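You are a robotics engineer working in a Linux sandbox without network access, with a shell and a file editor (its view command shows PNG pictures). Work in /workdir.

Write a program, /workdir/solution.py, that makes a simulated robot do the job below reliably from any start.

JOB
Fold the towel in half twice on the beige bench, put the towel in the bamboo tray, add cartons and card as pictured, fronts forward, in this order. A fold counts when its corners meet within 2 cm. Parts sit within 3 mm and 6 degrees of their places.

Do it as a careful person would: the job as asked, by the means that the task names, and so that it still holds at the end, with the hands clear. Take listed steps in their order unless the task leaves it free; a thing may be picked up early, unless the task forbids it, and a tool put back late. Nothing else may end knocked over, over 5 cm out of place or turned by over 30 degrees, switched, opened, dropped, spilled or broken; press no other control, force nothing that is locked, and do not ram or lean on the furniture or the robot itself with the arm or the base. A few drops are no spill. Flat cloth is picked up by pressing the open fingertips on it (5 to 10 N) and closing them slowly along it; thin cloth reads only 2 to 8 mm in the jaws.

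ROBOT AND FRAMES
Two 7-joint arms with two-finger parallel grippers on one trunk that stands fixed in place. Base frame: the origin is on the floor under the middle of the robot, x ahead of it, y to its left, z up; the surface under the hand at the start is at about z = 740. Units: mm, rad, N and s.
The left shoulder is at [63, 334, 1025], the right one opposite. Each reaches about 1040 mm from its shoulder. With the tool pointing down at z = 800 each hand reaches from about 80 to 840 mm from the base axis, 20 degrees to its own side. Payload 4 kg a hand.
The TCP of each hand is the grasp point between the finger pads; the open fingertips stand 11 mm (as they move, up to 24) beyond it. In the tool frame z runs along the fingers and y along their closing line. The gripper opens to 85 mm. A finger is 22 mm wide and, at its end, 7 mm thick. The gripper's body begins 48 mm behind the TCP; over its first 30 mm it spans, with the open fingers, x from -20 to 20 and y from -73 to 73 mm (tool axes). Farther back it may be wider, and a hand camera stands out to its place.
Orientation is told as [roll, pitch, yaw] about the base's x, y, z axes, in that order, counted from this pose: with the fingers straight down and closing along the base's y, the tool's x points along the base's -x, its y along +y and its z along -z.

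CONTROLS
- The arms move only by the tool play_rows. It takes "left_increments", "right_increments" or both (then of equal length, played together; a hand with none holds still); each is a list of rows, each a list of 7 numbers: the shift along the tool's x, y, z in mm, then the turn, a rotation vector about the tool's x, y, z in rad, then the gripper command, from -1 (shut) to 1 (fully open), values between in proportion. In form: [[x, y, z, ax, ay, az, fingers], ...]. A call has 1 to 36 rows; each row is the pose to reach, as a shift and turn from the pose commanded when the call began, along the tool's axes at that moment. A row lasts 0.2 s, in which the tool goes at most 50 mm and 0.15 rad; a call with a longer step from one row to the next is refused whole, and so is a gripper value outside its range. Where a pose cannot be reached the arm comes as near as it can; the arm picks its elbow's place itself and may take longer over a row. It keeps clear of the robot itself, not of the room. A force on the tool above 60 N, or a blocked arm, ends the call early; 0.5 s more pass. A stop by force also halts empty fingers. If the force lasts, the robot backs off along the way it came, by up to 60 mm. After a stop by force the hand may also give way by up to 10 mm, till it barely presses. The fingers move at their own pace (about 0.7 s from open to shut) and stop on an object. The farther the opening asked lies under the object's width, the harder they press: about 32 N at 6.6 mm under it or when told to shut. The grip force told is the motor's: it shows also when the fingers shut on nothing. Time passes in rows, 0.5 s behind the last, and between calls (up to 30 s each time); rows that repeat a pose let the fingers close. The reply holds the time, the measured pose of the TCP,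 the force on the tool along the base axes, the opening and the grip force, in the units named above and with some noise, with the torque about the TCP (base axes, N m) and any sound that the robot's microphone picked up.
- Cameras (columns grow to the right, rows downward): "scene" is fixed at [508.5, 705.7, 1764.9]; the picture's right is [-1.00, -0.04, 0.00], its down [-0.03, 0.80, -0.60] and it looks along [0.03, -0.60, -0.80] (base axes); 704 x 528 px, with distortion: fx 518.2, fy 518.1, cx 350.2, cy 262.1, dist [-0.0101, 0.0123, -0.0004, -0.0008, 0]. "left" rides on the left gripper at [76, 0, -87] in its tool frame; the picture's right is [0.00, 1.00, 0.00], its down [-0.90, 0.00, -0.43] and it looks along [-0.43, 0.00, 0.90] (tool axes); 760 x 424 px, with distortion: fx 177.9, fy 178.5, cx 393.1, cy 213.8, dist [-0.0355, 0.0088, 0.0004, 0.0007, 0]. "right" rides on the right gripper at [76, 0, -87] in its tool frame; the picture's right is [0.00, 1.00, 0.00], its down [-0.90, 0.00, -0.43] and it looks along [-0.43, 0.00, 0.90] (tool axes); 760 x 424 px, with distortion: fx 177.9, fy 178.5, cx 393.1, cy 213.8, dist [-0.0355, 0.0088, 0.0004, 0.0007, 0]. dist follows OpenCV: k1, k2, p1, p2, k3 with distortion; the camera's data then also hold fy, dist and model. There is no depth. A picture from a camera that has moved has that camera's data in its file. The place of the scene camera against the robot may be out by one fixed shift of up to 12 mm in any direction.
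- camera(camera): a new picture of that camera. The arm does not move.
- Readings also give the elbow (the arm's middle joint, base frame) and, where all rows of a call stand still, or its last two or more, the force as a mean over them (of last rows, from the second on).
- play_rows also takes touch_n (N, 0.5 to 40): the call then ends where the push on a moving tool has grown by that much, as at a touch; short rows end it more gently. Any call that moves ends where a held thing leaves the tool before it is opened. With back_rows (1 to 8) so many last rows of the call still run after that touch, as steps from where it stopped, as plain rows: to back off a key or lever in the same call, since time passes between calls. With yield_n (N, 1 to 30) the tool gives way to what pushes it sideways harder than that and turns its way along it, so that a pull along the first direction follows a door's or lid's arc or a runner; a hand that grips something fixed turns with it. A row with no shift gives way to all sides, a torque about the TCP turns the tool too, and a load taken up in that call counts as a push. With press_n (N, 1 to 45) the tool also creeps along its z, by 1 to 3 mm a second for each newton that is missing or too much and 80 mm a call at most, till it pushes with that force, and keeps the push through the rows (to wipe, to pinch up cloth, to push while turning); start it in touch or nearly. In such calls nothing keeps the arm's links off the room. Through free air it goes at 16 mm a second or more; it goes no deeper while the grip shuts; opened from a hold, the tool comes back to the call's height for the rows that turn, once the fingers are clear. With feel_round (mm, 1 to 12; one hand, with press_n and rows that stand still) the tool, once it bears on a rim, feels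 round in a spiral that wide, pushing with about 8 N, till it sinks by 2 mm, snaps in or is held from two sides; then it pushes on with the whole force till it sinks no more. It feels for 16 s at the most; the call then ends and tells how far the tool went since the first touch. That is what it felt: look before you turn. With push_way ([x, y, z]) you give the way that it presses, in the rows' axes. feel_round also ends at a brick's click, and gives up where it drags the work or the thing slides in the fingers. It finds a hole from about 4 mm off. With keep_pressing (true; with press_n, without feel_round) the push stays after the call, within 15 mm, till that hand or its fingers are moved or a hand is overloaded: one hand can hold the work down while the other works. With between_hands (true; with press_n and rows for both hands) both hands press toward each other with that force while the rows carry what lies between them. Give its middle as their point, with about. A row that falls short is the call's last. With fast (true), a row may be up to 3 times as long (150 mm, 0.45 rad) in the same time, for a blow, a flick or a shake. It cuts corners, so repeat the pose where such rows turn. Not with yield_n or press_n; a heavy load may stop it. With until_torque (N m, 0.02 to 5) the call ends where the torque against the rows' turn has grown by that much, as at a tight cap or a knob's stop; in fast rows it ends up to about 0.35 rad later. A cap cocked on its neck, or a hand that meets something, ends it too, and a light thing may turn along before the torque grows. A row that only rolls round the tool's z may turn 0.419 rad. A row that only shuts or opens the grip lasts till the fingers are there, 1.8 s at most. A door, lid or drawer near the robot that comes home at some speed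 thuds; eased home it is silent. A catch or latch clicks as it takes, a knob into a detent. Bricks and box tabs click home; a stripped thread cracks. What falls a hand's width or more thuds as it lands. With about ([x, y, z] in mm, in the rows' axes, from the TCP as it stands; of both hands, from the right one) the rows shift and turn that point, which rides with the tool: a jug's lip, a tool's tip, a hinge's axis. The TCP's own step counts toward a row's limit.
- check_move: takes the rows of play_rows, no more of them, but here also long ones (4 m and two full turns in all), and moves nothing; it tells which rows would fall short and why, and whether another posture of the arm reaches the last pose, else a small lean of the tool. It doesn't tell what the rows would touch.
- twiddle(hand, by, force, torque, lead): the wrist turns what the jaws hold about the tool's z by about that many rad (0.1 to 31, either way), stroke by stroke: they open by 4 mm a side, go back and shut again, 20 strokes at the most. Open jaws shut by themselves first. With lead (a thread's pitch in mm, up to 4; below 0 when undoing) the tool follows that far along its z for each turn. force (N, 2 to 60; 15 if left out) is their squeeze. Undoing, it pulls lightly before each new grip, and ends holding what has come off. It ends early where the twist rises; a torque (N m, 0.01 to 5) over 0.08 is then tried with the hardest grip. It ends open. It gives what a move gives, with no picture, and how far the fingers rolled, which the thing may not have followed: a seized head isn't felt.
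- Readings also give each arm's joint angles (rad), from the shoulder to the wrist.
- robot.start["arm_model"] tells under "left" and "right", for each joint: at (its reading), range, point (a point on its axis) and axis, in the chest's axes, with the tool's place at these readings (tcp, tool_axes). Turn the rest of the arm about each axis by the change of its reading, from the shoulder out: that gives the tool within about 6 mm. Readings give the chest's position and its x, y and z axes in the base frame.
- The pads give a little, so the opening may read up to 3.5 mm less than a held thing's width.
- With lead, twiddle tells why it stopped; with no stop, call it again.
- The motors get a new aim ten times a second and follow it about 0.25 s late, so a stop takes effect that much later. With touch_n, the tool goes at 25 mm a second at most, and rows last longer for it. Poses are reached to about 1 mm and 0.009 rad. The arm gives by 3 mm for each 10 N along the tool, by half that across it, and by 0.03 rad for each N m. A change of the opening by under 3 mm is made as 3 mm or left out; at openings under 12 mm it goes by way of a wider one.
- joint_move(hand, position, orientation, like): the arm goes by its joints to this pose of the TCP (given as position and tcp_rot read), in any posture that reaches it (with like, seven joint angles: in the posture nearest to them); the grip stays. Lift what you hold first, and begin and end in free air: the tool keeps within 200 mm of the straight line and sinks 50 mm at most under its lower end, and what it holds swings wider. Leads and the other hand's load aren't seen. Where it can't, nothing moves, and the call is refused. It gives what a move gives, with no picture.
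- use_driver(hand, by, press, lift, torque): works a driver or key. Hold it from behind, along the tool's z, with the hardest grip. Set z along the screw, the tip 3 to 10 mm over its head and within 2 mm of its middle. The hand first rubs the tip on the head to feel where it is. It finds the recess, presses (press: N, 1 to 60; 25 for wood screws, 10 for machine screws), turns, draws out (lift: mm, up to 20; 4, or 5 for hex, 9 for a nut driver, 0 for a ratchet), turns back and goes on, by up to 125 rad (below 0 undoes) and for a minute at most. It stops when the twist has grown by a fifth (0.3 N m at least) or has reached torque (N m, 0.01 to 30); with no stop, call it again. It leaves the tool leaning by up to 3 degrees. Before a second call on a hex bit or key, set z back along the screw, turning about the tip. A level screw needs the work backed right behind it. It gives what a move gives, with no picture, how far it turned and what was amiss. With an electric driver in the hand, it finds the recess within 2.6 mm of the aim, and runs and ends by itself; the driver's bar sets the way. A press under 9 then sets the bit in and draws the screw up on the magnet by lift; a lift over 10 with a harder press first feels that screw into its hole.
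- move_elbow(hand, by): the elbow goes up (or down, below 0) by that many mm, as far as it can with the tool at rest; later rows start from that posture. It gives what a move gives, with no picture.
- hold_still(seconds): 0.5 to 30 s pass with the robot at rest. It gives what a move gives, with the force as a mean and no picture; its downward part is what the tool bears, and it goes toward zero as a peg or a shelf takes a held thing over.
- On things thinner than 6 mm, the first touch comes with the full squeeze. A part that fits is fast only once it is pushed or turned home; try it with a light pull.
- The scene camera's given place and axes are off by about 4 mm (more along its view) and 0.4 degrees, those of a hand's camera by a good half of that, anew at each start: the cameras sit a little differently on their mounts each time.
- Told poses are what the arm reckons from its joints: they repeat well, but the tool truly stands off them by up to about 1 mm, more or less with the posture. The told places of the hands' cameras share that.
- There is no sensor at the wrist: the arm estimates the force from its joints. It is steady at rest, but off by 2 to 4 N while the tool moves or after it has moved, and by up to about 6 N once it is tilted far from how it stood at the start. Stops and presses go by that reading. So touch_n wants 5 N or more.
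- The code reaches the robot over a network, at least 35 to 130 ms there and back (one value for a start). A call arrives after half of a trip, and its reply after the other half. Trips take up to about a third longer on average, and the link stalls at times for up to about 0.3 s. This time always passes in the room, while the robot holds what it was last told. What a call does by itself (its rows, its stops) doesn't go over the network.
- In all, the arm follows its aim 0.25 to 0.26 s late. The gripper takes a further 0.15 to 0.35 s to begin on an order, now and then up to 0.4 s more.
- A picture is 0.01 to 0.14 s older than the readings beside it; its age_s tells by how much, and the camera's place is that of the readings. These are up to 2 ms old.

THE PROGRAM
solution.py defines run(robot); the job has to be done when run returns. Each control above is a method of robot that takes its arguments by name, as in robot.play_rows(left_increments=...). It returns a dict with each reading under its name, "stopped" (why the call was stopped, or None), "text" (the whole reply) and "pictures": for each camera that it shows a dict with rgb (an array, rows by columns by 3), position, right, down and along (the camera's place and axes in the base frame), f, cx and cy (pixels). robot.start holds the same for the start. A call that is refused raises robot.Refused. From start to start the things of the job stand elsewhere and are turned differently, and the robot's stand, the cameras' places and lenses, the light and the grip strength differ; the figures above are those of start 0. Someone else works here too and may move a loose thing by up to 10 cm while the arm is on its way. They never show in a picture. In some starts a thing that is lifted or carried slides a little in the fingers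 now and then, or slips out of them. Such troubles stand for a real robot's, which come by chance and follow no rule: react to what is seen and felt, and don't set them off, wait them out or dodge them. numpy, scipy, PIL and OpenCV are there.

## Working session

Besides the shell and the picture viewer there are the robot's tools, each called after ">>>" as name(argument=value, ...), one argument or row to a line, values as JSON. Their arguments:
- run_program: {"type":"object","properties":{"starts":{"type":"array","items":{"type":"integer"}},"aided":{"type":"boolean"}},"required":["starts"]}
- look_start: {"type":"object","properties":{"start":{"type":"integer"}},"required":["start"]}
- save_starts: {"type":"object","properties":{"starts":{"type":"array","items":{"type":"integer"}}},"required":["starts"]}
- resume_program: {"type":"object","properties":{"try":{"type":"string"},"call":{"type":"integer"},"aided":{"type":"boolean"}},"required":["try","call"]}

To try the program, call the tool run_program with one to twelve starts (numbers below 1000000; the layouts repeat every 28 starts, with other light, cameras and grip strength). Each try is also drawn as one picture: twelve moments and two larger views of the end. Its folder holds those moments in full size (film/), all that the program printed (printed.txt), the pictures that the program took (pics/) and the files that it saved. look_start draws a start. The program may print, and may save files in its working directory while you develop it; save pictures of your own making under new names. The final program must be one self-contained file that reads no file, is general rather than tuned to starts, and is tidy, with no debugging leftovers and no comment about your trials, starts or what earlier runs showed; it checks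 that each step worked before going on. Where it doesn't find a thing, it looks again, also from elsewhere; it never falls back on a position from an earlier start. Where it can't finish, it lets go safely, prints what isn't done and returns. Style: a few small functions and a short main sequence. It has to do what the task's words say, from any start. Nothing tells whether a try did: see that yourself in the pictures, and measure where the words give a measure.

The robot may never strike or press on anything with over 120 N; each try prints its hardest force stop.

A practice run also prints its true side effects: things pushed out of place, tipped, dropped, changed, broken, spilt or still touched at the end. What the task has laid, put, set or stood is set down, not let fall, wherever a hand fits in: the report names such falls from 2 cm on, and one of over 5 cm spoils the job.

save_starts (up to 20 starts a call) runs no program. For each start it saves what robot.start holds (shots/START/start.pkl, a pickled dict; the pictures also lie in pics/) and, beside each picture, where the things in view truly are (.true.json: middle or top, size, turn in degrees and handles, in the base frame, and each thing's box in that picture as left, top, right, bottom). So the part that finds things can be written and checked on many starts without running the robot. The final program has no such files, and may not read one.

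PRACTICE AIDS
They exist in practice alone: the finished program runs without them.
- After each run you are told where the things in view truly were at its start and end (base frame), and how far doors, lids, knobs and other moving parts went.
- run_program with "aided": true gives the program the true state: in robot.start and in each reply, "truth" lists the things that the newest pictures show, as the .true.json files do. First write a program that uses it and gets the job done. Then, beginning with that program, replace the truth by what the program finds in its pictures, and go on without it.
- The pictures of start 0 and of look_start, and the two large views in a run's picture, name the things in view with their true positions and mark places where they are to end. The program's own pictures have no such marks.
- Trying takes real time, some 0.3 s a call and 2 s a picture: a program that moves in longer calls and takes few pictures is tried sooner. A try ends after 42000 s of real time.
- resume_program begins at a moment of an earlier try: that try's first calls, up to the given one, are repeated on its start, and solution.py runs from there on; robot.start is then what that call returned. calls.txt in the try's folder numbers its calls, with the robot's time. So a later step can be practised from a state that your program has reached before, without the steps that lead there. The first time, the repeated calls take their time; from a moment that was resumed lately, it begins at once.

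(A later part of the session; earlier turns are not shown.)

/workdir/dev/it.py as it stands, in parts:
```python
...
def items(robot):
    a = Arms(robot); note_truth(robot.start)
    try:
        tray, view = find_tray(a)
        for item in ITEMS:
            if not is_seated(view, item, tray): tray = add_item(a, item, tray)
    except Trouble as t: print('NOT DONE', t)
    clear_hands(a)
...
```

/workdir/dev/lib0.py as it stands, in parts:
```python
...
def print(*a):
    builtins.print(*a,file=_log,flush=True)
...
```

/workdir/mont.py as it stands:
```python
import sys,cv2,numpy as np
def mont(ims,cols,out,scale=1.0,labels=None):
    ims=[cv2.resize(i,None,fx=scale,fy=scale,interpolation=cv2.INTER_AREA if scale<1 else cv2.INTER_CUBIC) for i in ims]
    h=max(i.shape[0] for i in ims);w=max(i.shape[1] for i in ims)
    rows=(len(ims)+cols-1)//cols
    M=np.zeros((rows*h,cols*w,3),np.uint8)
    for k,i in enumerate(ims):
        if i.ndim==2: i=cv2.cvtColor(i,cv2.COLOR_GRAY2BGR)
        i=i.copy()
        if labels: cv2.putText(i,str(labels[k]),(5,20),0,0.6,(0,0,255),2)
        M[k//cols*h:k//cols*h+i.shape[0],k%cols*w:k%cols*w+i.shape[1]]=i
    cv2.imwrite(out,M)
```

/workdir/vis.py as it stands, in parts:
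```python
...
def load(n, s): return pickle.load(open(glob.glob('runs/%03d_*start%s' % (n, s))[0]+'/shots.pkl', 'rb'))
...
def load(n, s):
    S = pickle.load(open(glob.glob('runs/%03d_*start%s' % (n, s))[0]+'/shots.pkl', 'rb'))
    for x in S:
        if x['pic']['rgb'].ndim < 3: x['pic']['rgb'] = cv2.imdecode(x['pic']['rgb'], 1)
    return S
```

View /workdir/v/s1101.png

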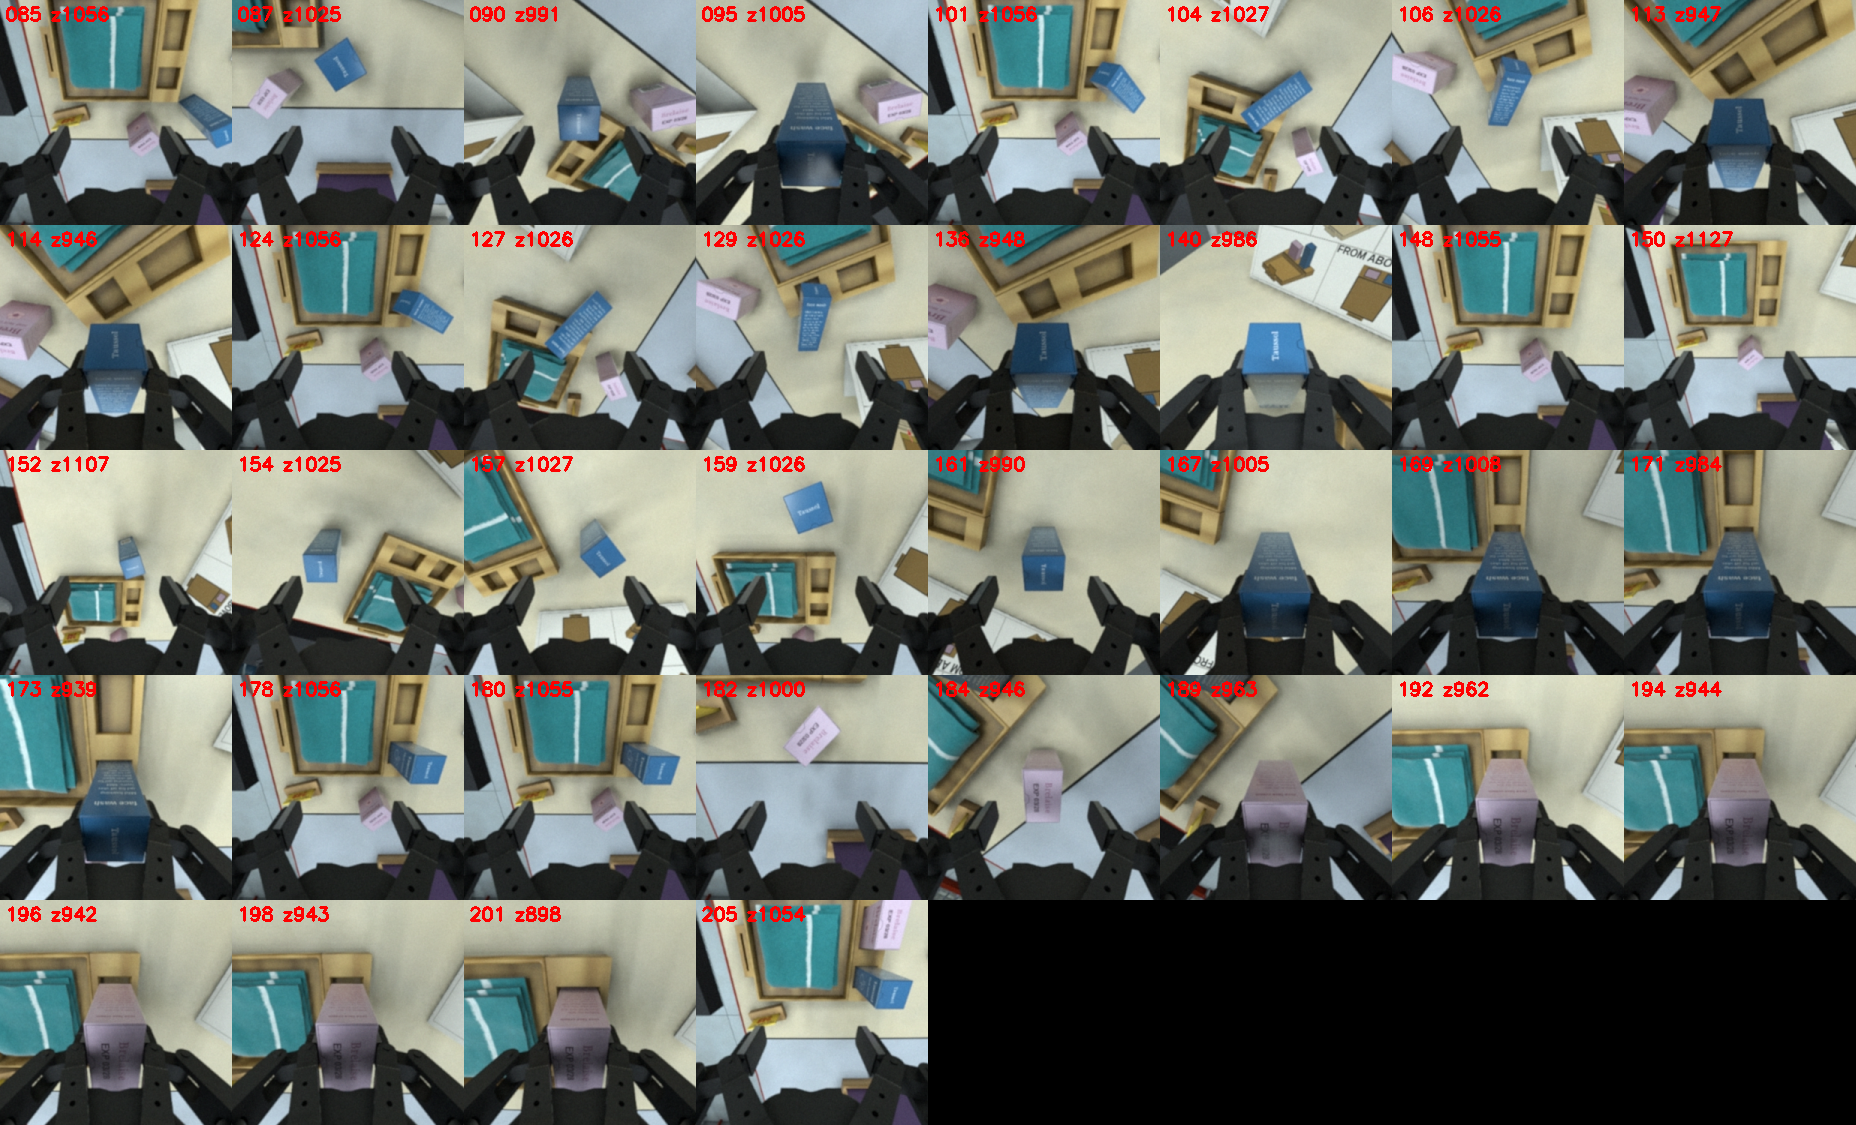

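View /workdir/v/s1108.png

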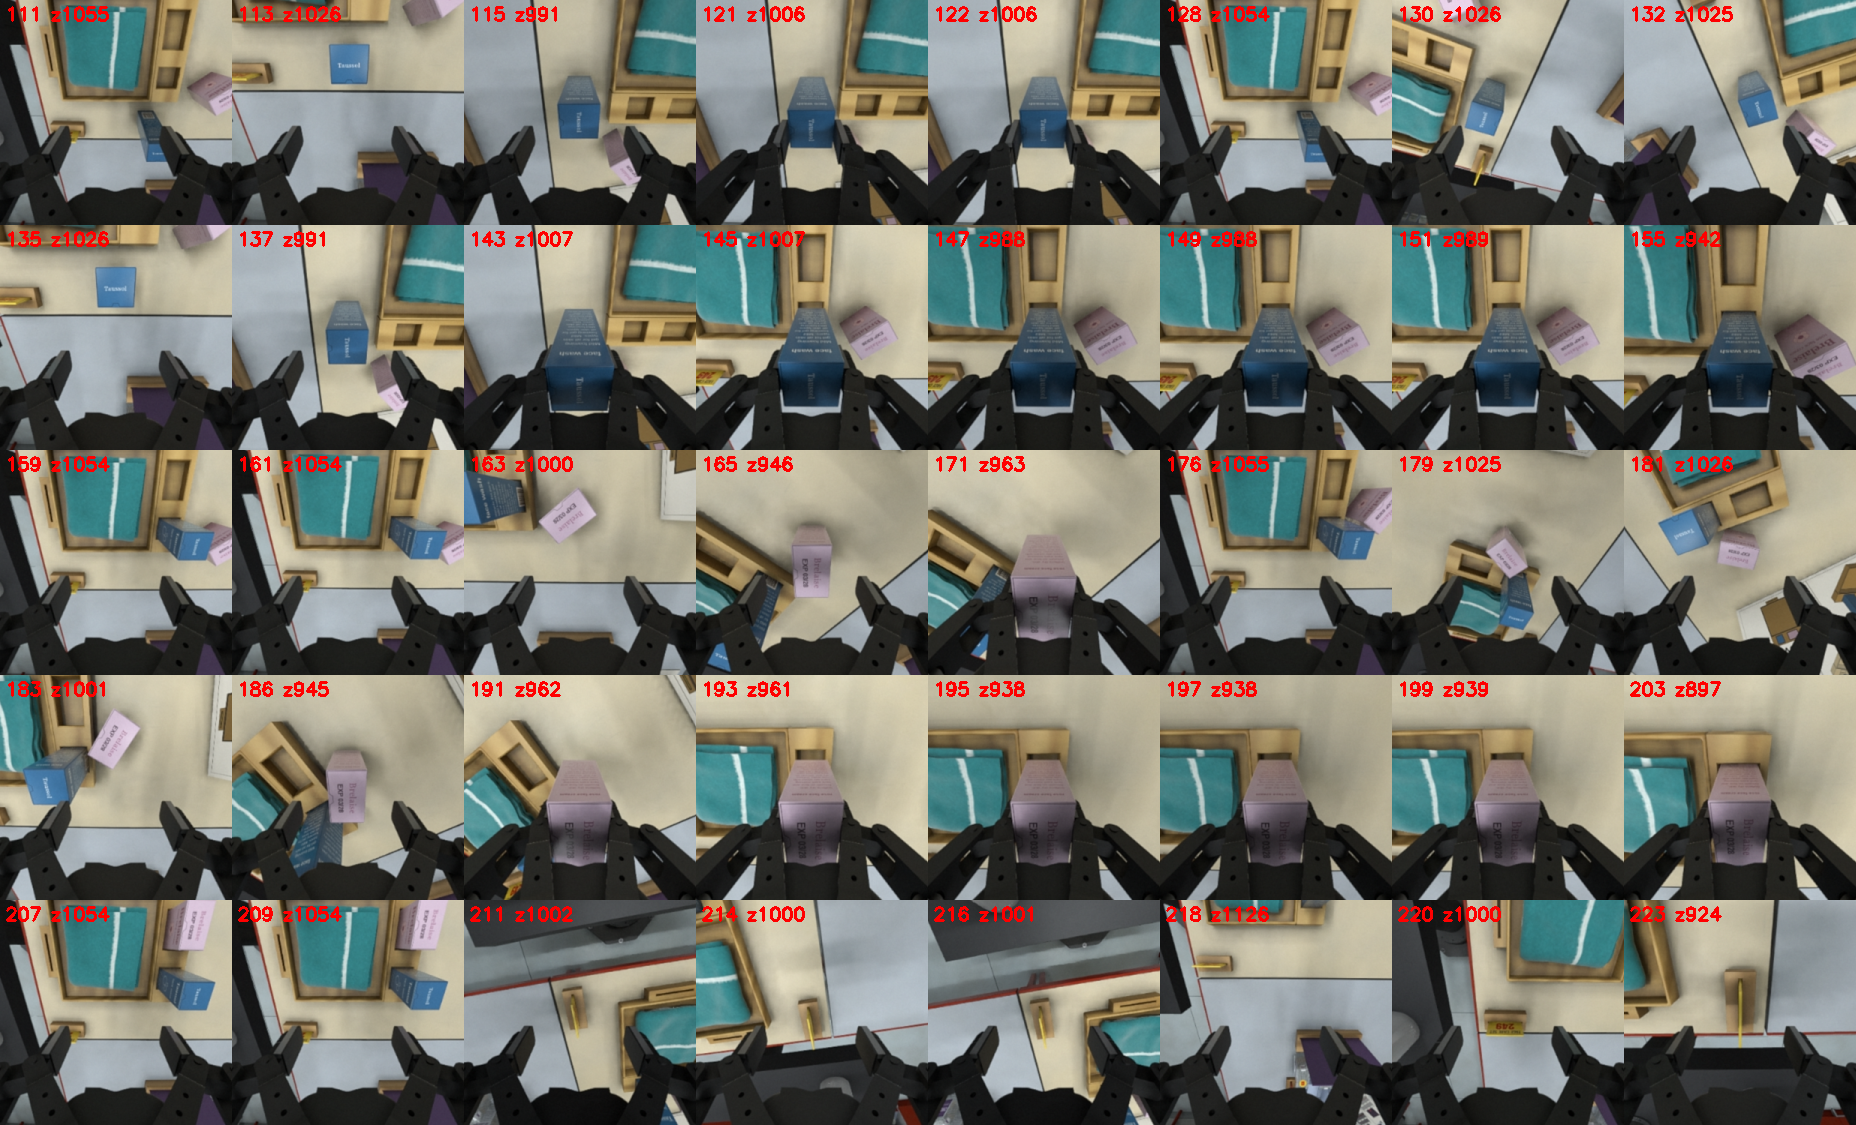

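>>> run_program(
  starts=[1112,1113,1114,1115,1116,1117,1118,1119],
  aided=false,
)

```text
start 1112: the program ran to its end; ended at 257 s after 150 calls; force stops 0; side effects: none; picture: runs/066_start1112/film.png
truly, at the start (base frame, mm): towel middle [562.0, 146.0, 743.0], its own corners [[411.0, 309.0, 745.0], [398.0, -5.0, 743.0], [716.0, -16.0, 743.0], [727.0, 297.0, 743.0]], 100% lying open; beige bench top [765.0, 20.0, 740.0], turned -90.0 degrees; bamboo tray top [523.0, -202.0, 745.0], turned -90.0 degrees; price card middle [511.0, -384.0, 776.0], turned 176.0 degrees; small cream carton middle [737.0, -342.0, 785.0], turned -87.0 degrees; large wash carton middle [633.0, -369.0, 807.0], turned 56.0 degrees; price card rest middle [511.0, -384.0, 751.0], turned 176.0 degrees; bamboo tray middle [544.0, -202.0, 755.0], turned -90.0 degrees; header card middle [765.0, -639.0, 841.0], turned 0.0 degrees; card rest middle [765.0, -660.0, 755.0], turned 0.0 degrees
truly, at the end (base frame, mm): towel middle [519.0, -198.0, 757.0], its own corners [[591.0, -120.0, 748.0], [595.0, -133.0, 766.0], [595.0, -119.0, 759.0], [599.0, -120.0, 753.0]], 26% lying open; beige bench top [765.0, 20.0, 740.0], turned -90.0 degrees; bamboo tray top [523.0, -202.0, 745.0], turned -90.0 degrees; price card middle [405.0, -203.0, 777.0], turned -90.0 degrees; small cream carton middle [660.0, -161.0, 791.0], turned -90.0 degrees; large wash carton middle [660.0, -252.0, 813.0], turned -90.0 degrees; price card rest middle [511.0, -384.0, 751.0], turned 176.0 degrees; header card middle [765.0, -639.0, 841.0], turned 0.0 degrees; bamboo tray middle [544.0, -202.0, 755.0], turned -90.0 degrees

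start 1113: the program ran to its end; ended at 271 s after 147 calls; force stops 0; side effects: none; picture: runs/066_start1113/film.png
truly, at the start (base frame, mm): towel middle [448.0, 75.0, 743.0], its own corners [[290.0, 231.0, 745.0], [291.0, -83.0, 743.0], [609.0, -80.0, 743.0], [606.0, 233.0, 743.0]], 100% lying open; beige bench top [665.0, -30.0, 740.0], turned -90.0 degrees; bamboo tray top [423.0, -252.0, 745.0], turned -90.0 degrees; price card middle [313.0, -409.0, 776.0], turned -176.0 degrees; small cream carton middle [763.0, -422.0, 785.0], turned 20.0 degrees; large wash carton middle [449.0, -455.0, 807.0], turned 78.0 degrees; price card rest middle [313.0, -409.0, 751.0], turned -176.0 degrees; bamboo tray middle [444.0, -252.0, 755.0], turned -90.0 degrees; header card middle [665.0, -689.0, 841.0], turned 0.0 degrees
truly, at the end (base frame, mm): towel middle [424.0, -250.0, 758.0], its own corners [[493.0, -173.0, 748.0], [502.0, -186.0, 766.0], [493.0, -169.0, 760.0], [502.0, -172.0, 753.0]], 25% lying open; bamboo tray top [423.0, -252.0, 745.0], turned -90.0 degrees; price card middle [304.0, -252.0, 777.0], turned -90.0 degrees; large wash carton middle [560.0, -303.0, 813.0], turned -90.0 degrees; price card rest middle [313.0, -409.0, 751.0], turned -177.0 degrees; header card middle [665.0, -689.0, 841.0], turned 0.0 degrees; bamboo tray middle [444.0, -252.0, 755.0], turned -90.0 degrees; card rest middle [665.0, -710.0, 755.0], turned 0.0 degrees

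start 1114: the program ran to its end; ended at 265 s after 151 calls; force stops 0; side effects: none; picture: runs/066_start1114/film.png
truly, at the start (base frame, mm): towel middle [567.0, 288.0, 743.0], its own corners [[367.0, 386.0, 745.0], [468.0, 89.0, 743.0], [768.0, 192.0, 743.0], [667.0, 488.0, 743.0]], 100% lying open; beige bench top [715.0, 120.0, 740.0], turned -90.0 degrees; bamboo tray top [473.0, -102.0, 745.0], turned -90.0 degrees; price card middle [448.0, -255.0, 776.0], turned 164.0 degrees; small cream carton middle [695.0, -156.0, 785.0], turned 4.0 degrees; large wash carton middle [575.0, -275.0, 807.0], turned 112.0 degrees; new bud box middle [630.0, -685.0, 778.0], turned -86.0 degrees; header card middle [715.0, -539.0, 841.0], turned 0.0 degrees; new bud box middle [718.0, -685.0, 778.0], turned 93.0 degrees; lane divider middle [715.0, -580.0, 798.0], turned 0.0 degrees; bamboo tray middle [494.0, -102.0, 755.0], turned -90.0 degrees; card rest middle [715.0, -560.0, 755.0], turned 0.0 degrees
truly, at the end (base frame, mm): towel middle [472.0, -102.0, 757.0], its own corners [[544.0, -28.0, 748.0], [544.0, -33.0, 766.0], [547.0, -22.0, 759.0], [549.0, -23.0, 753.0]], 25% lying open; beige bench top [715.0, 120.0, 740.0], turned -90.0 degrees; bamboo tray top [473.0, -102.0, 745.0], turned -90.0 degrees; price card middle [354.0, -104.0, 777.0], turned -90.0 degrees; small cream carton middle [610.0, -60.0, 791.0], turned -90.0 degrees; large wash carton middle [610.0, -152.0, 813.0], turned -89.0 degrees; header card middle [715.0, -539.0, 841.0], turned 0.0 degrees; price card rest middle [448.0, -255.0, 751.0], turned 164.0 degrees; new bud box middle [630.0, -685.0, 778.0], turned -86.0 degrees; lane divider middle [715.0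, -580.0, 798.0], turned 0.0 degrees; card rest middle [715.0, -560.0, 755.0], turned 0.0 degrees

start 1115: the program ran to its end; ended at 267 s after 157 calls; force stops 0; side effects: none; picture: runs/066_start1115/film.png
truly, at the start (base frame, mm): towel middle [612.0, 263.0, 743.0], its own corners [[449.0, 414.0, 745.0], [460.0, 100.0, 743.0], [777.0, 113.0, 743.0], [765.0, 426.0, 743.0]], 100% lying open; beige bench top [765.0, 120.0, 740.0], turned -90.0 degrees; bamboo tray top [523.0, -102.0, 745.0], turned -90.0 degrees; price card middle [431.0, -293.0, 776.0], turned 169.0 degrees; small cream carton middle [548.0, -267.0, 785.0], turned -158.0 degrees; large wash carton middle [704.0, -270.0, 807.0], turned 51.0 degrees; price card rest middle [431.0, -293.0, 751.0], turned 169.0 degrees; bamboo tray middle [544.0, -102.0, 755.0], turned -90.0 degrees; header card middle [765.0, -539.0, 841.0], turned 0.0 degrees; lane divider middle [765.0, -580.0, 798.0], turned 0.0 degrees; card rest middle [765.0, -560.0, 755.0], turned 0.0 degrees
truly, at the end (base frame, mm): towel middle [520.0, -100.0, 757.0], its own corners [[592.0, -25.0, 748.0], [597.0, -35.0, 766.0], [595.0, -20.0, 759.0], [598.0, -22.0, 753.0]], 26% lying open; beige bench top [765.0, 120.0, 740.0], turned -90.0 degrees; bamboo tray top [523.0, -102.0, 745.0], turned -90.0 degrees; price card middle [406.0, -102.0, 777.0], turned -90.0 degrees; small cream carton middle [659.0, -59.0, 791.0], turned -90.0 degrees; price card rest middle [431.0, -292.0, 751.0], turned 170.0 degrees; header card middle [765.0, -539.0, 841.0], turned 0.0 degrees; new bud box middle [680.0, -685.0, 778.0], turned -86.0 degrees

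start 1116: the program ran to its end; ended at 253 s after 144 calls; force stops 0; side effects: none; picture: runs/066_start1116/film.png
truly, at the start (base frame, mm): towel middle [568.0, 138.0, 743.0], its own corners [[395.0, 278.0, 745.0], [427.0, -35.0, 743.0], [743.0, 0.0, 743.0], [709.0, 311.0, 743.0]], 100% lying open; beige bench top [765.0, 20.0, 740.0], turned -90.0 degrees; bamboo tray top [523.0, -202.0, 745.0], turned -90.0 degrees; price card middle [418.0, -363.0, 776.0], turned 161.0 degrees; small cream carton middle [650.0, -415.0, 785.0], turned 19.0 degrees; large wash carton middle [539.0, -364.0, 807.0], turned 37.0 degrees; price card rest middle [418.0, -363.0, 751.0], turned 161.0 degrees; bamboo tray middle [544.0, -202.0, 755.0], turned -90.0 degrees
truly, at the end (base frame, mm): towel middle [521.0, -199.0, 758.0], its own corners [[594.0, -122.0, 748.0], [597.0, -132.0, 768.0], [599.0, -128.0, 759.0], [598.0, -121.0, 753.0]], 25% lying open; beige bench top [765.0, 20.0, 740.0], turned -90.0 degrees; bamboo tray top [523.0, -202.0, 745.0], turned -90.0 degrees; small cream carton middle [661.0, -159.0, 791.0], turned -90.0 degrees; large wash carton middle [660.0, -251.0, 813.0], turned -90.0 degrees; price card rest middle [419.0, -362.0, 751.0], turned 162.0 degrees; header card middle [765.0, -639.0, 841.0], turned 0.0 degrees

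start 1117: the program ran to its end; ended at 258 s after 153 calls; force stops 0; side effects: none; picture: runs/066_start1117/film.png
truly, at the start (base frame, mm): towel middle [501.0, 245.0, 743.0], its own corners [[319.0, 372.0, 745.0], [373.0, 63.0, 743.0], [685.0, 119.0, 743.0], [630.0, 427.0, 743.0]], 100% lying open; beige bench top [715.0, 120.0, 740.0], turned -90.0 degrees; bamboo tray top [473.0, -102.0, 745.0], turned -90.0 degrees; price card middle [409.0, -291.0, 776.0], turned -179.0 degrees; small cream carton middle [705.0, -202.0, 785.0], turned -178.0 degrees; large wash carton middle [557.0, -271.0, 807.0], turned -87.0 degrees; bamboo tray middle [494.0, -102.0, 755.0], turned -90.0 degrees
truly, at the end (base frame, mm): towel middle [472.0, -101.0, 757.0], its own corners [[543.0, -21.0, 748.0], [548.0, -35.0, 766.0], [545.0, -21.0, 759.0], [550.0, -21.0, 753.0]], 25% lying open; beige bench top [715.0, 120.0, 740.0], turned -90.0 degrees; bamboo tray top [472.0, -102.0, 745.0], turned -90.0 degrees; small cream carton middle [608.0, -60.0, 791.0], turned -90.0 degrees; large wash carton middle [608.0, -152.0, 813.0], turned -90.0 degrees; price card rest middle [409.0, -291.0, 751.0], turned -179.0 degrees; header card middle [715.0, -539.0, 841.0], turned 0.0 degrees; new bud box middle [630.0, -685.0, 778.0], turned -86.0 degrees; lane divider middle [715.0, -580.0, 798.0], turned 0.0 degrees; card rest middle [715.0, -560.0, 755.0], turned 0.0 degrees

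start 1118: the program ran to its end; ended at 245 s after 144 calls; force stops 0; side effects: none; picture: runs/066_start1118/film.png
truly, at the start (base frame, mm): towel middle [561.0, 129.0, 743.0], its own corners [[389.0, 270.0, 745.0], [419.0, -43.0, 743.0], [735.0, -10.0, 743.0], [703.0, 301.0, 743.0]], 100% lying open; beige bench top [765.0, -30.0, 740.0], turned -90.0 degrees; bamboo tray top [523.0, -252.0, 745.0], turned -90.0 degrees; price card middle [415.0, -432.0, 776.0], turned -175.0 degrees; small cream carton middle [741.0, -414.0, 785.0], turned -52.0 degrees; large wash carton middle [558.0, -434.0, 807.0], turned -28.0 degrees; price card rest middle [415.0, -432.0, 751.0], turned -175.0 degrees; bamboo tray middle [544.0, -252.0, 755.0], turned -90.0 degrees
truly, at the end (base frame, mm): towel middle [522.0, -250.0, 757.0], its own corners [[591.0, -174.0, 748.0], [592.0, -179.0, 768.0], [592.0, -167.0, 760.0], [599.0, -171.0, 752.0]], 26% lying open; beige bench top [765.0, -30.0, 740.0], turned -90.0 degrees; bamboo tray top [523.0, -252.0, 745.0], turned -90.0 degrees; price card middle [405.0, -251.0, 777.0], turned -90.0 degrees; small cream carton middle [660.0, -210.0, 791.0], turned -90.0 degrees; large wash carton middle [661.0, -303.0, 813.0], turned -90.0 degrees; price card rest middle [415.0, -431.0, 751.0], turned -174.0 degrees; bamboo tray middle [544.0, -252.0, 755.0], turned -90.0 degrees

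start 1119: the program ran to its end; ended at 235 s after 136 calls; force stops 0; side effects: none; picture: runs/066_start1119/film.png
truly, at the start (base frame, mm): towel middle [457.0, 261.0, 743.0], its own corners [[269.0, 380.0, 745.0], [336.0, 74.0, 743.0], [646.0, 144.0, 743.0], [578.0, 449.0, 743.0]], 100% lying open; beige bench top [665.0, 120.0, 740.0], turned -90.0 degrees; bamboo tray top [423.0, -102.0, 745.0], turned -90.0 degrees; price card middle [392.0, -263.0, 776.0], turned -167.0 degrees; small cream carton middle [638.0, -285.0, 785.0], turned 172.0 degrees; large wash carton middle [556.0, -251.0, 807.0], turned -78.0 degrees; price card rest middle [392.0, -263.0, 751.0], turned -167.0 degrees; bamboo tray middle [444.0, -102.0, 755.0], turned -90.0 degrees; leaflet middle [846.0, 16.0, 873.0], turned -98.0 degrees; header card middle [665.0, -539.0, 841.0], turned 0.0 degrees
truly, at the end (base frame, mm): towel middle [423.0, -101.0, 757.0], its own corners [[491.0, -24.0, 748.0], [497.0, -33.0, 766.0], [496.0, -21.0, 759.0], [497.0, -21.0, 753.0]], 25% lying open; beige bench top [665.0, 120.0, 740.0], turned -90.0 degrees; price card middle [306.0, -101.0, 777.0], turned -90.0 degrees; small cream carton middle [560.0, -61.0, 791.0], turned -90.0 degrees; large wash carton middle [561.0, -152.0, 813.0], turned -91.0 degrees; header card middle [665.0, -539.0, 841.0], turned 0.0 degrees; new bud box middle [580.0, -685.0, 778.0], turned -86.0 degrees; price card rest middle [392.0, -263.0, 751.0], turned -166.0 degrees; lane divider middle [665.0, -580.0, 798.0], turned 0.0 degrees; card rest middle [665.0, -560.0, 755.0], turned 0.0 degrees; new bud box middle [668.0, -685.0, 778.0], turned 93.0 degrees
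```

>>> run_program(
  starts=[1120,1121,1122,1123,1124,1125,1126,1127],
  aided=false,
)

```text
start 1120: the program ran to its end; ended at 245 s after 142 calls; force stops 0; side effects: none; picture: runs/067_start1120/film.png
truly, at the start (base frame, mm): towel middle [617.0, 112.0, 743.0], its own corners [[423.0, 222.0, 745.0], [506.0, -81.0, 743.0], [812.0, 5.0, 743.0], [728.0, 306.0, 743.0]], 100% lying open; beige bench top [815.0, -30.0, 740.0], turned -90.0 degrees; bamboo tray top [573.0, -252.0, 745.0], turned -90.0 degrees; price card middle [474.0, -442.0, 776.0], turned 169.0 degrees; small cream carton middle [756.0, -421.0, 785.0], turned 124.0 degrees; large wash carton middle [592.0, -397.0, 807.0], turned -86.0 degrees; price card rest middle [474.0, -442.0, 751.0], turned 169.0 degrees; bamboo tray middle [594.0, -252.0, 755.0], turned -90.0 degrees
truly, at the end (base frame, mm): towel middle [574.0, -251.0, 757.0], its own corners [[655.0, -186.0, 748.0], [647.0, -181.0, 767.0], [652.0, -175.0, 759.0], [661.0, -183.0, 753.0]], 26% lying open; beige bench top [815.0, -30.0, 740.0], turned -90.0 degrees; bamboo tray top [573.0, -252.0, 745.0], turned -90.0 degrees; price card middle [456.0, -252.0, 777.0], turned -90.0 degrees; small cream carton middle [711.0, -209.0, 791.0], turned -90.0 degrees; large wash carton middle [711.0, -302.0, 813.0], turned -90.0 degrees; price card rest middle [474.0, -442.0, 751.0], turned 170.0 degrees; bamboo tray middle [594.0, -252.0, 755.0], turned -90.0 degrees

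start 1121: the program ran to its end; ended at 306 s after 164 calls; force stops 0; side effects: none; picture: runs/067_start1121/film.png
truly, at the start (base frame, mm): towel middle [524.0, 121.0, 743.0], its own corners [[333.0, 235.0, 745.0], [408.0, -69.0, 743.0], [716.0, 9.0, 743.0], [640.0, 312.0, 743.0]], 100% lying open; beige bench top [715.0, -30.0, 740.0], turned -90.0 degrees; bamboo tray top [473.0, -252.0, 745.0], turned -90.0 degrees; price card middle [403.0, -424.0, 776.0], turned 172.0 degrees; small cream carton middle [722.0, -379.0, 785.0], turned 31.0 degrees; large wash carton middle [497.0, -431.0, 807.0], turned 138.0 degrees; price card rest middle [403.0, -424.0, 751.0], turned 172.0 degrees; bamboo tray middle [494.0, -252.0, 755.0], turned -90.0 degrees; header card middle [715.0, -689.0, 841.0], turned 0.0 degrees
truly, at the end (base frame, mm): towel middle [475.0, -252.0, 757.0], its own corners [[549.0, -176.0, 748.0], [558.0, -189.0, 766.0], [545.0, -172.0, 760.0], [553.0, -174.0, 753.0]], 26% lying open; beige bench top [715.0, -30.0, 740.0], turned -90.0 degrees; bamboo tray top [473.0, -252.0, 745.0], turned -90.0 degrees; price card middle [354.0, -252.0, 777.0], turned -90.0 degrees; small cream carton middle [611.0, -210.0, 791.0], turned -90.0 degrees; large wash carton middle [610.0, -303.0, 813.0], turned -90.0 degrees; price card rest middle [403.0, -425.0, 751.0], turned 171.0 degrees; bamboo tray middle [494.0, -252.0, 755.0], turned -90.0 degrees; header card middle [715.0, -689.0, 841.0], turned 0.0 degrees

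start 1122: the program ran to its end; ended at 260 s after 150 calls; force stops 0; side effects: none; picture: runs/067_start1122/film.png
truly, at the start (base frame, mm): towel middle [651.0, 139.0, 743.0], its own corners [[453.0, 239.0, 745.0], [549.0, -59.0, 743.0], [851.0, 40.0, 743.0], [753.0, 337.0, 743.0]], 100% lying open; beige bench top [815.0, -30.0, 740.0], turned -90.0 degrees; bamboo tray top [573.0, -252.0, 745.0], turned -90.0 degrees; price card middle [493.0, -417.0, 776.0], turned -179.0 degrees; small cream carton middle [596.0, -431.0, 785.0], turned 150.0 degrees; large wash carton middle [499.0, -487.0, 807.0], turned -133.0 degrees; price card rest middle [493.0, -418.0, 751.0], turned -179.0 degrees; bamboo tray middle [594.0, -252.0, 755.0], turned -90.0 degrees; header card middle [815.0, -689.0, 841.0], turned 0.0 degrees; card rest middle [815.0, -710.0, 755.0], turned 0.0 degrees; new bud box middle [730.0, -835.0, 778.0], turned -86.0 degrees
truly, at the end (base frame, mm): towel middle [576.0, -252.0, 757.0], its own corners [[653.0, -185.0, 748.0], [647.0, -183.0, 767.0], [647.0, -171.0, 759.0], [656.0, -173.0, 752.0]], 27% lying open; beige bench top [815.0, -30.0, 740.0], turned -90.0 degrees; bamboo tray top [573.0, -252.0, 745.0], turned -90.0 degrees; price card middle [455.0, -252.0, 777.0], turned -90.0 degrees; small cream carton middle [710.0, -209.0, 791.0], turned -90.0 degrees; large wash carton middle [710.0, -302.0, 813.0], turned -90.0 degrees; price card rest middle [493.0, -417.0, 751.0], turned -177.0 degrees; bamboo tray middle [593.0, -252.0, 755.0], turned -90.0 degrees

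start 1123: the program ran to its end; ended at 256 s after 145 calls; force stops 0; side effects: none; picture: runs/067_start1123/film.png
truly, at the start (base frame, mm): towel middle [526.0, 126.0, 743.0], its own corners [[338.0, 245.0, 745.0], [405.0, -61.0, 743.0], [715.0, 9.0, 743.0], [647.0, 314.0, 743.0]], 100% lying open; beige bench top [715.0, -30.0, 740.0], turned -90.0 degrees; bamboo tray top [473.0, -252.0, 745.0], turned -90.0 degrees; price card middle [388.0, -424.0, 776.0], turned 162.0 degrees; small cream carton middle [663.0, -411.0, 785.0], turned 87.0 degrees; large wash carton middle [511.0, -423.0, 807.0], turned 144.0 degrees; price card rest middle [388.0, -424.0, 751.0], turned 162.0 degrees; bamboo tray middle [494.0, -252.0, 755.0], turned -90.0 degrees; header card middle [715.0, -689.0, 841.0], turned 0.0 degrees
truly, at the end (base frame, mm): towel middle [472.0, -250.0, 757.0], its own corners [[540.0, -172.0, 748.0], [546.0, -183.0, 767.0], [542.0, -167.0, 759.0], [547.0, -168.0, 753.0]], 26% lying open; beige bench top [715.0, -30.0, 740.0], turned -90.0 degrees; bamboo tray top [473.0, -252.0, 745.0], turned -90.0 degrees; price card middle [355.0, -252.0, 777.0], turned -90.0 degrees; small cream carton middle [610.0, -210.0, 791.0], turned -90.0 degrees; large wash carton middle [611.0, -301.0, 813.0], turned -90.0 degrees; price card rest middle [388.0, -424.0, 751.0], turned 163.0 degrees; bamboo tray middle [494.0, -252.0, 755.0], turned -90.0 degrees; header card middle [715.0, -689.0, 841.0], turned 0.0 degrees

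start 1124: the program ran to its end; ended at 230 s after 141 calls; force stops 0; side effects: none; picture: runs/067_start1124/film.png
truly, at the start (base frame, mm): towel middle [578.0, 143.0, 743.0], its own corners [[384.0, 252.0, 745.0], [468.0, -51.0, 743.0], [772.0, 36.0, 747.0], [688.0, 337.0, 743.0]], 100% lying open; beige bench top [715.0, 20.0, 740.0], turned -90.0 degrees; bamboo tray top [473.0, -202.0, 745.0], turned -90.0 degrees; price card middle [404.0, -374.0, 776.0], turned -147.0 degrees; small cream carton middle [732.0, -422.0, 785.0], turned -94.0 degrees; large wash carton middle [579.0, -371.0, 807.0], turned -95.0 degrees; bamboo tray middle [494.0, -202.0, 755.0], turned -90.0 degrees; new bud box middle [630.0, -785.0, 778.0], turned -86.0 degrees
truly, at the end (base frame, mm): towel middle [471.0, -200.0, 757.0], its own corners [[545.0, -125.0, 748.0], [547.0, -136.0, 766.0], [548.0, -121.0, 759.0], [552.0, -124.0, 753.0]], 26% lying open; beige bench top [715.0, 20.0, 740.0], turned -90.0 degrees; price card middle [355.0, -202.0, 777.0], turned -90.0 degrees; small cream carton middle [610.0, -159.0, 791.0], turned -90.0 degrees; large wash carton middle [609.0, -252.0, 813.0], turned -90.0 degrees; price card rest middle [403.0, -373.0, 751.0], turned -146.0 degrees; header card middle [715.0, -639.0, 841.0], turned 0.0 degrees; bamboo tray middle [494.0, -202.0, 755.0], turned -90.0 degrees; lane divider middle [715.0, -680.0, 798.0], turned 0.0 degrees

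start 1125: the program ran to its end; ended at 263 s after 149 calls; force stops 0; side effects: none; picture: runs/067_start1125/film.png
truly, at the start (base frame, mm): towel middle [650.0, 209.0, 743.0], its own corners [[481.0, 353.0, 745.0], [505.0, 40.0, 743.0], [822.0, 67.0, 743.0], [795.0, 378.0, 743.0]], 100% lying open; beige bench top [865.0, 20.0, 740.0], turned -90.0 degrees; bamboo tray top [623.0, -202.0, 745.0], turned -90.0 degrees; price card middle [555.0, -375.0, 776.0], turned 157.0 degrees; small cream carton middle [758.0, -373.0, 785.0], turned 21.0 degrees; large wash carton middle [654.0, -387.0, 807.0], turned -5.0 degrees; bamboo tray middle [644.0, -202.0, 755.0], turned -90.0 degrees
truly, at the end (base frame, mm): towel middle [623.0, -200.0, 757.0], its own corners [[693.0, -124.0, 748.0], [702.0, -135.0, 766.0], [700.0, -120.0, 759.0], [699.0, -121.0, 753.0]], 26% lying open; beige bench top [865.0, 20.0, 740.0], turned -90.0 degrees; small cream carton middle [760.0, -160.0, 791.0], turned -90.0 degrees; large wash carton middle [761.0, -253.0, 813.0], turned -90.0 degrees; price card rest middle [555.0, -375.0, 751.0], turned 157.0 degrees

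start 1126: the program ran to its end; ended at 241 s after 144 calls; force stops 0; side effects: none; picture: runs/067_start1126/film.png
truly, at the start (base frame, mm): towel middle [623.0, 165.0, 743.0], its own corners [[454.0, 309.0, 745.0], [478.0, -4.0, 743.0], [795.0, 23.0, 743.0], [768.0, 334.0, 743.0]], 100% lying open; beige bench top [765.0, 20.0, 740.0], turned -90.0 degrees; bamboo tray top [523.0, -202.0, 745.0], turned -90.0 degrees; price card middle [552.0, -389.0, 776.0], turned 165.0 degrees; small cream carton middle [698.0, -367.0, 785.0], turned -73.0 degrees; large wash carton middle [422.0, -434.0, 807.0], turned -178.0 degrees; price card rest middle [552.0, -389.0, 751.0], turned 165.0 degrees; bamboo tray middle [544.0, -202.0, 755.0], turned -90.0 degrees; header card middle [765.0, -639.0, 841.0], turned 0.0 degrees
truly, at the end (base frame, mm): towel middle [522.0, -201.0, 757.0], its own corners [[595.0, -127.0, 748.0], [600.0, -136.0, 767.0], [596.0, -121.0, 759.0], [600.0, -124.0, 753.0]], 26% lying open; beige bench top [765.0, 20.0, 740.0], turned -90.0 degrees; small cream carton middle [661.0, -161.0, 791.0], turned -90.0 degrees; large wash carton middle [660.0, -253.0, 813.0], turned -90.0 degrees; price card rest middle [552.0, -390.0, 751.0], turned 165.0 degrees; header card middle [765.0, -639.0, 841.0], turned 0.0 degrees; bamboo tray middle [544.0, -202.0, 755.0], turned -90.0 degrees

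start 1127: the program ran to its end; ended at 257 s after 159 calls; force stops 0; side effects: none; picture: runs/067_start1127/film.png
truly, at the start (base frame, mm): towel middle [504.0, 204.0, 743.0], its own corners [[318.0, 326.0, 745.0], [381.0, 18.0, 743.0], [692.0, 84.0, 743.0], [627.0, 390.0, 743.0]], 100% lying open; beige bench top [665.0, 20.0, 740.0], turned -90.0 degrees; bamboo tray top [423.0, -202.0, 745.0], turned -90.0 degrees; price card middle [328.0, -382.0, 776.0], turned -167.0 degrees; small cream carton middle [472.0, -424.0, 785.0], turned -136.0 degrees; large wash carton middle [609.0, -399.0, 807.0], turned -103.0 degrees; bamboo tray middle [444.0, -202.0, 755.0], turned -90.0 degrees; leaflet middle [865.0, -66.0, 873.0], turned -78.0 degrees; price card rest middle [328.0, -382.0, 751.0], turned -167.0 degrees
truly, at the end (base frame, mm): towel middle [423.0, -203.0, 758.0], its own corners [[505.0, -147.0, 748.0], [511.0, -140.0, 767.0], [513.0, -135.0, 758.0], [512.0, -145.0, 753.0]], 26% lying open; beige bench top [665.0, 20.0, 740.0], turned -90.0 degrees; small cream carton middle [559.0, -161.0, 791.0], turned -90.0 degrees; large wash carton middle [559.0, -252.0, 813.0], turned -91.0 degrees; price card rest middle [328.0, -380.0, 751.0], turned -165.0 degrees; header card middle [665.0, -639.0, 841.0], turned 0.0 degrees; lane divider middle [665.0, -680.0, 798.0], turned 0.0 degrees; card rest middle [665.0, -660.0, 755.0], turned 0.0 degrees; bamboo tray middle [443.0, -202.0, 755.0], turned -90.0 degrees; new bud box middle [580.0, -785.0, 778.0], turned -86.0 degrees
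```

```bash
cd /workdir; cmp solution.py dev/final_065.py && echo same; for d in runs/066_* runs/067_*; do [ -s $d/printed.txt ] && echo "$d: $(cat $d/printed.txt)"; done
python3 - <<'E'
import numpy as np
D={1112:((523,-202),[[591,-120],[595,-133],[595,-119],[599,-120]],(405,-203),(660,-161),(660,-252)),
1113:((423,-252),[[493,-173],[502,-186],[493,-169],[502,-172]],(304,-252),None,(560,-303)),
1114:((473,-102),[[544,-28],[544,-33],[547,-22],[549,-23]],(354,-104),(610,-60),(610,-152)),
1115:((523,-102),[[592,-25],[597,-35],[595,-20],[598,-22]],(406,-102),(659,-59),None),
1116:((523,-202),[[594,-122],[597,-132],[599,-128],[598,-121]],None,(661,-159),(660,-251)),
1117:((472,-102),[[543,-21],[548,-35],[545,-21],[550,-21]],None,(608,-60),(608,-152)),
1118:((523,-252),[[591,-174],[592,-179],[592,-167],[599,-171]],(405,-251),(660,-210),(661,-303)),
1119:((423,-102),[[491,-24],[497,-33],[496,-21],[497,-21]],(306,-101),(560,-61),(561,-152)),
1120:((573,-252),[[655,-186],[647,-181],[652,-175],[661,-183]],(456,-252),(711,-209),(711,-302)),
1121:((473,-252),[[549,-176],[558,-189],[545,-172],[553,-174]],(354,-252),(611,-210),(610,-303)),
1122:((573,-252),[[653,-185],[647,-183],[647,-171],[656,-173]],(455,-252),(710,-209),(710,-302)),
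1123:((473,-252),[[540,-172],[546,-183],[542,-167],[547,-168]],(355,-252),(610,-210),(611,-301)),
1124:((473,-202),[[545,-125],[547,-136],[548,-121],[552,-124]],(355,-202),(610,-159),(609,-252)),
1125:((623,-202),[[693,-124],[702,-135],[700,-120],[699,-121]],None,(760,-160),(761,-253)),
1126:((523,-202),[[595,-127],[600,-136],[596,-121],[600,-124]],None,(661,-161),(660,-253)),
1127:((422,-202),[[505,-147],[511,-140],[513,-135],[512,-145]],None,(559,-161),(559,-252))}
for s,(t,O,c,p,b) in D.items():
    O=np.array(O,float)
    print(s,'gap %.1f'%max(np.linalg.norm(u-v) for u in O for v in O),[None if q is None else round(float(np.linalg.norm(np.array(q)-t-r)),1) for q,r in ((b,(137,-50)),(p,(137,42)),(c,(-118,0)))])
E
python3 - <<'E'
import glob,cv2,json
from mont import *
A=[];lab=[]
for d in sorted(glob.glob('runs/06[567]_*')):
    J=[json.load(open(f)) for f in sorted(glob.glob(d+'/pics/*_right.json'))]
    print(d[-4:],sum(1048<j['position'][2]<1060 for j in J),end='; ')
    if d[5:8]!='065': A.append(cv2.imread(sorted(glob.glob(d+'/pics/*_right.png'))[-1])[35:235,270:570]); lab.append(d[-4:])
mont(A,4,'v/end.png',1.3,lab)
E
```

```text
same
1112 gap 14.0 [0.0, 1.0, 1.0]
1113 gap 19.2 [1.0, None, 1.0]
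1114 gap 11.4 [0.0, 0.0, 2.2]
1115 gap 15.1 [None, 1.4, 1.0]
1116 gap 11.0 [1.0, 1.4, None]
1117 gap 14.9 [1.0, 1.0, None]
1118 gap 12.0 [1.4, 0.0, 1.0]
1119 gap 12.0 [1.0, 1.0, 1.4]
1120 gap 14.1 [1.0, 1.4, 1.0]
1121 gap 21.4 [1.0, 1.0, 1.0]
1122 gap 15.2 [0.0, 1.0, 0.0]
1123 gap 16.5 [1.4, 0.0, 0.0]
1124 gap 15.0 [1.0, 1.0, 0.0]
1125 gap 15.1 [1.4, 0.0, None]
1126 gap 15.5 [1.0, 1.4, None]
1127 gap 14.4 [0.0, 1.0, None]
1100 8; 1101 11; 1102 8; 1103 8; 1104 8; 1105 8; 1106 8; 1107 8; 1108 10; 1109 9; 1110 8; 1111 8; 1112 8; 1113 8; 1114 8; 1115 8; 1116 8; 1117 8; 1118 8; 1119 8; 1120 8; 1121 8; 1122 8; 1123 8; 1124 8; 1125 8; 1126 8; 1127 8; 
```

View /workdir/v/end.png

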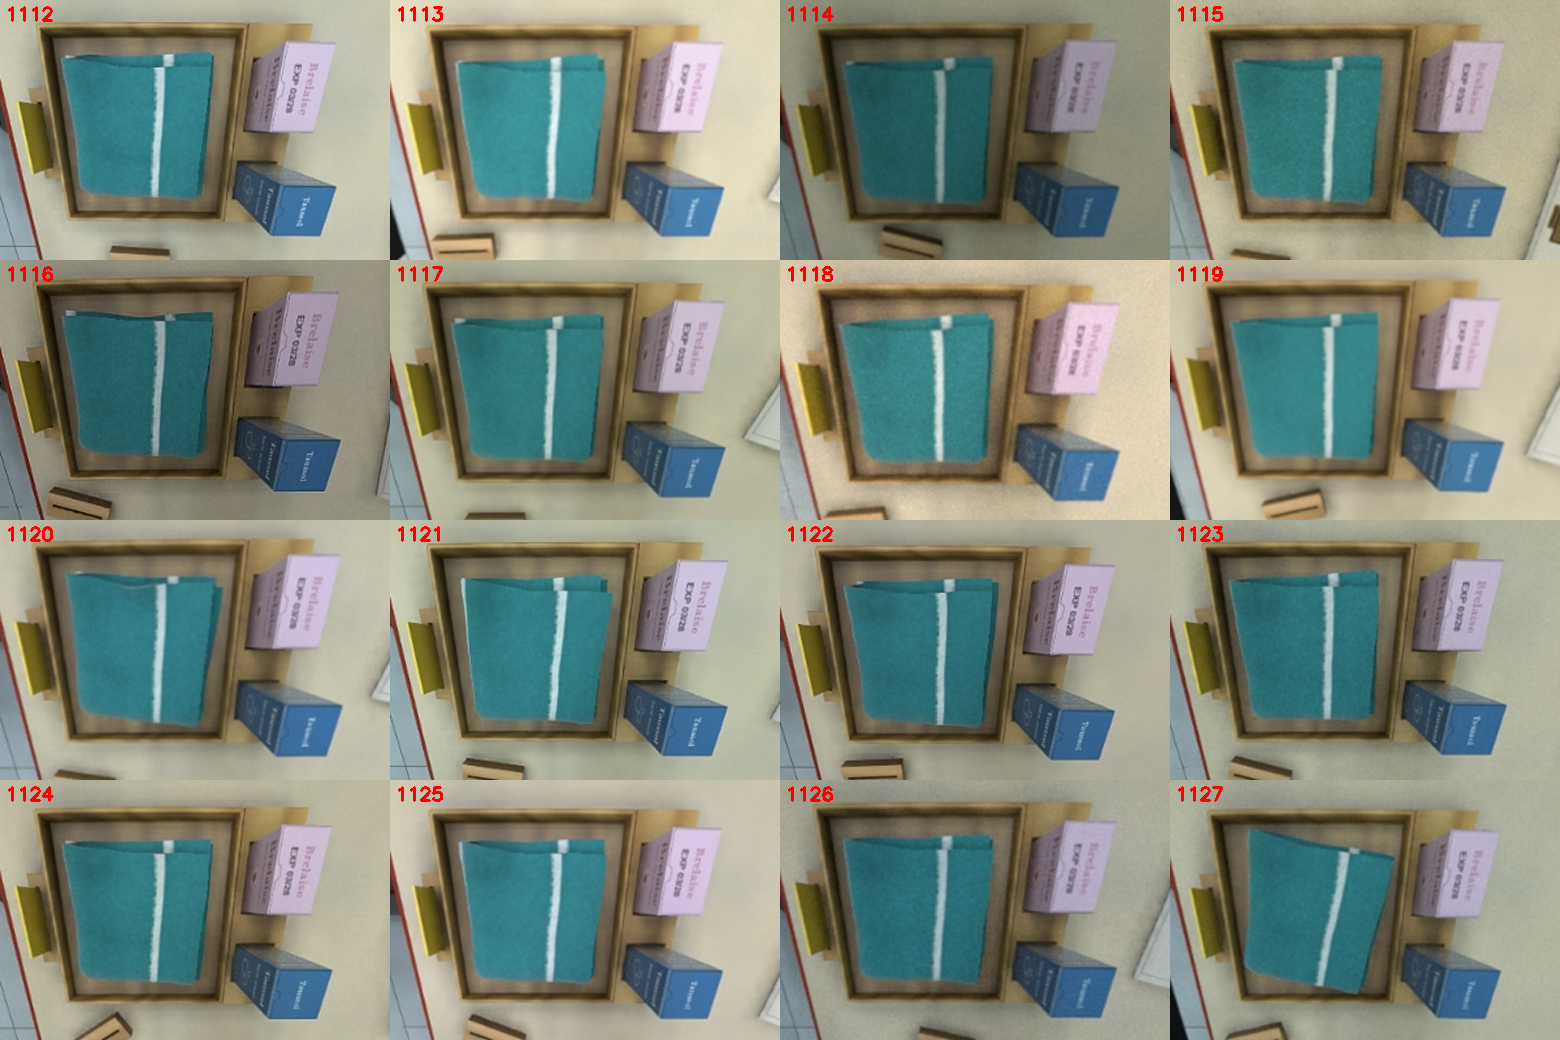

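```bash
cd /workdir; for d in runs/06[567]_*; do echo "${d: -4} $(ls $d/pics/*.png | sed 's/.*\///; s/.png//' | grep -v '^000' | sed 's/[0-9]*_right/r/; s/[0-9]*_left/l/' | tr -d '\n' | sed -E 's/r{8,}$/R/')"; done | paste -sd' '; python3 - <<'E'
import glob,cv2,json
from mont import *
ims=[];lab=[]
for d,lo,hi in (('065_start1109',60,118),('067_start1127',50,105)):
    F=[f for f in sorted(glob.glob('runs/%s/pics/*.png'%d)) if lo<=int(f.split('/')[-1][:3])<=hi][:8]
    F+=F[-1:]*(8-len(F))
    ims+=[cv2.imread(f)[20:320,240:550] for f in F]; lab+=[d[-4:]+' '+f.split('/')[-1][:5] for f in F]
mont(ims,8,'v/m1.png',0.7,lab)
E
```

```text
1100 rrlllrllllllR 1101 rrlllrllllR 1102 rrllrllllllR 1103 rrllrllllR 1104 rrlllrlllllR 1105 rrllrllllR 1106 rrlllrlllllR 1107 rrlllrlllllR 1108 rrllrllllllR 1109 rrllrllllR 1110 rrllrlllllR 1111 rrlllrlllllR 1112 rrllrllllllR 1113 rrllrlllllR 1114 rrllllrlllllR 1115 rrllrllllllR 1116 rrllrlllllR 1117 rrllrllllllR 1118 rrllrlllllR 1119 rrllrlllllR 1120 rrllrllllR 1121 rrllrllllllR 1122 rrlllrllllR 1123 rrllrlllllR 1124 rrllrllllR 1125 rrlllrlllllR 1126 rrllrllllR 1127 rrlllrlllllR
```

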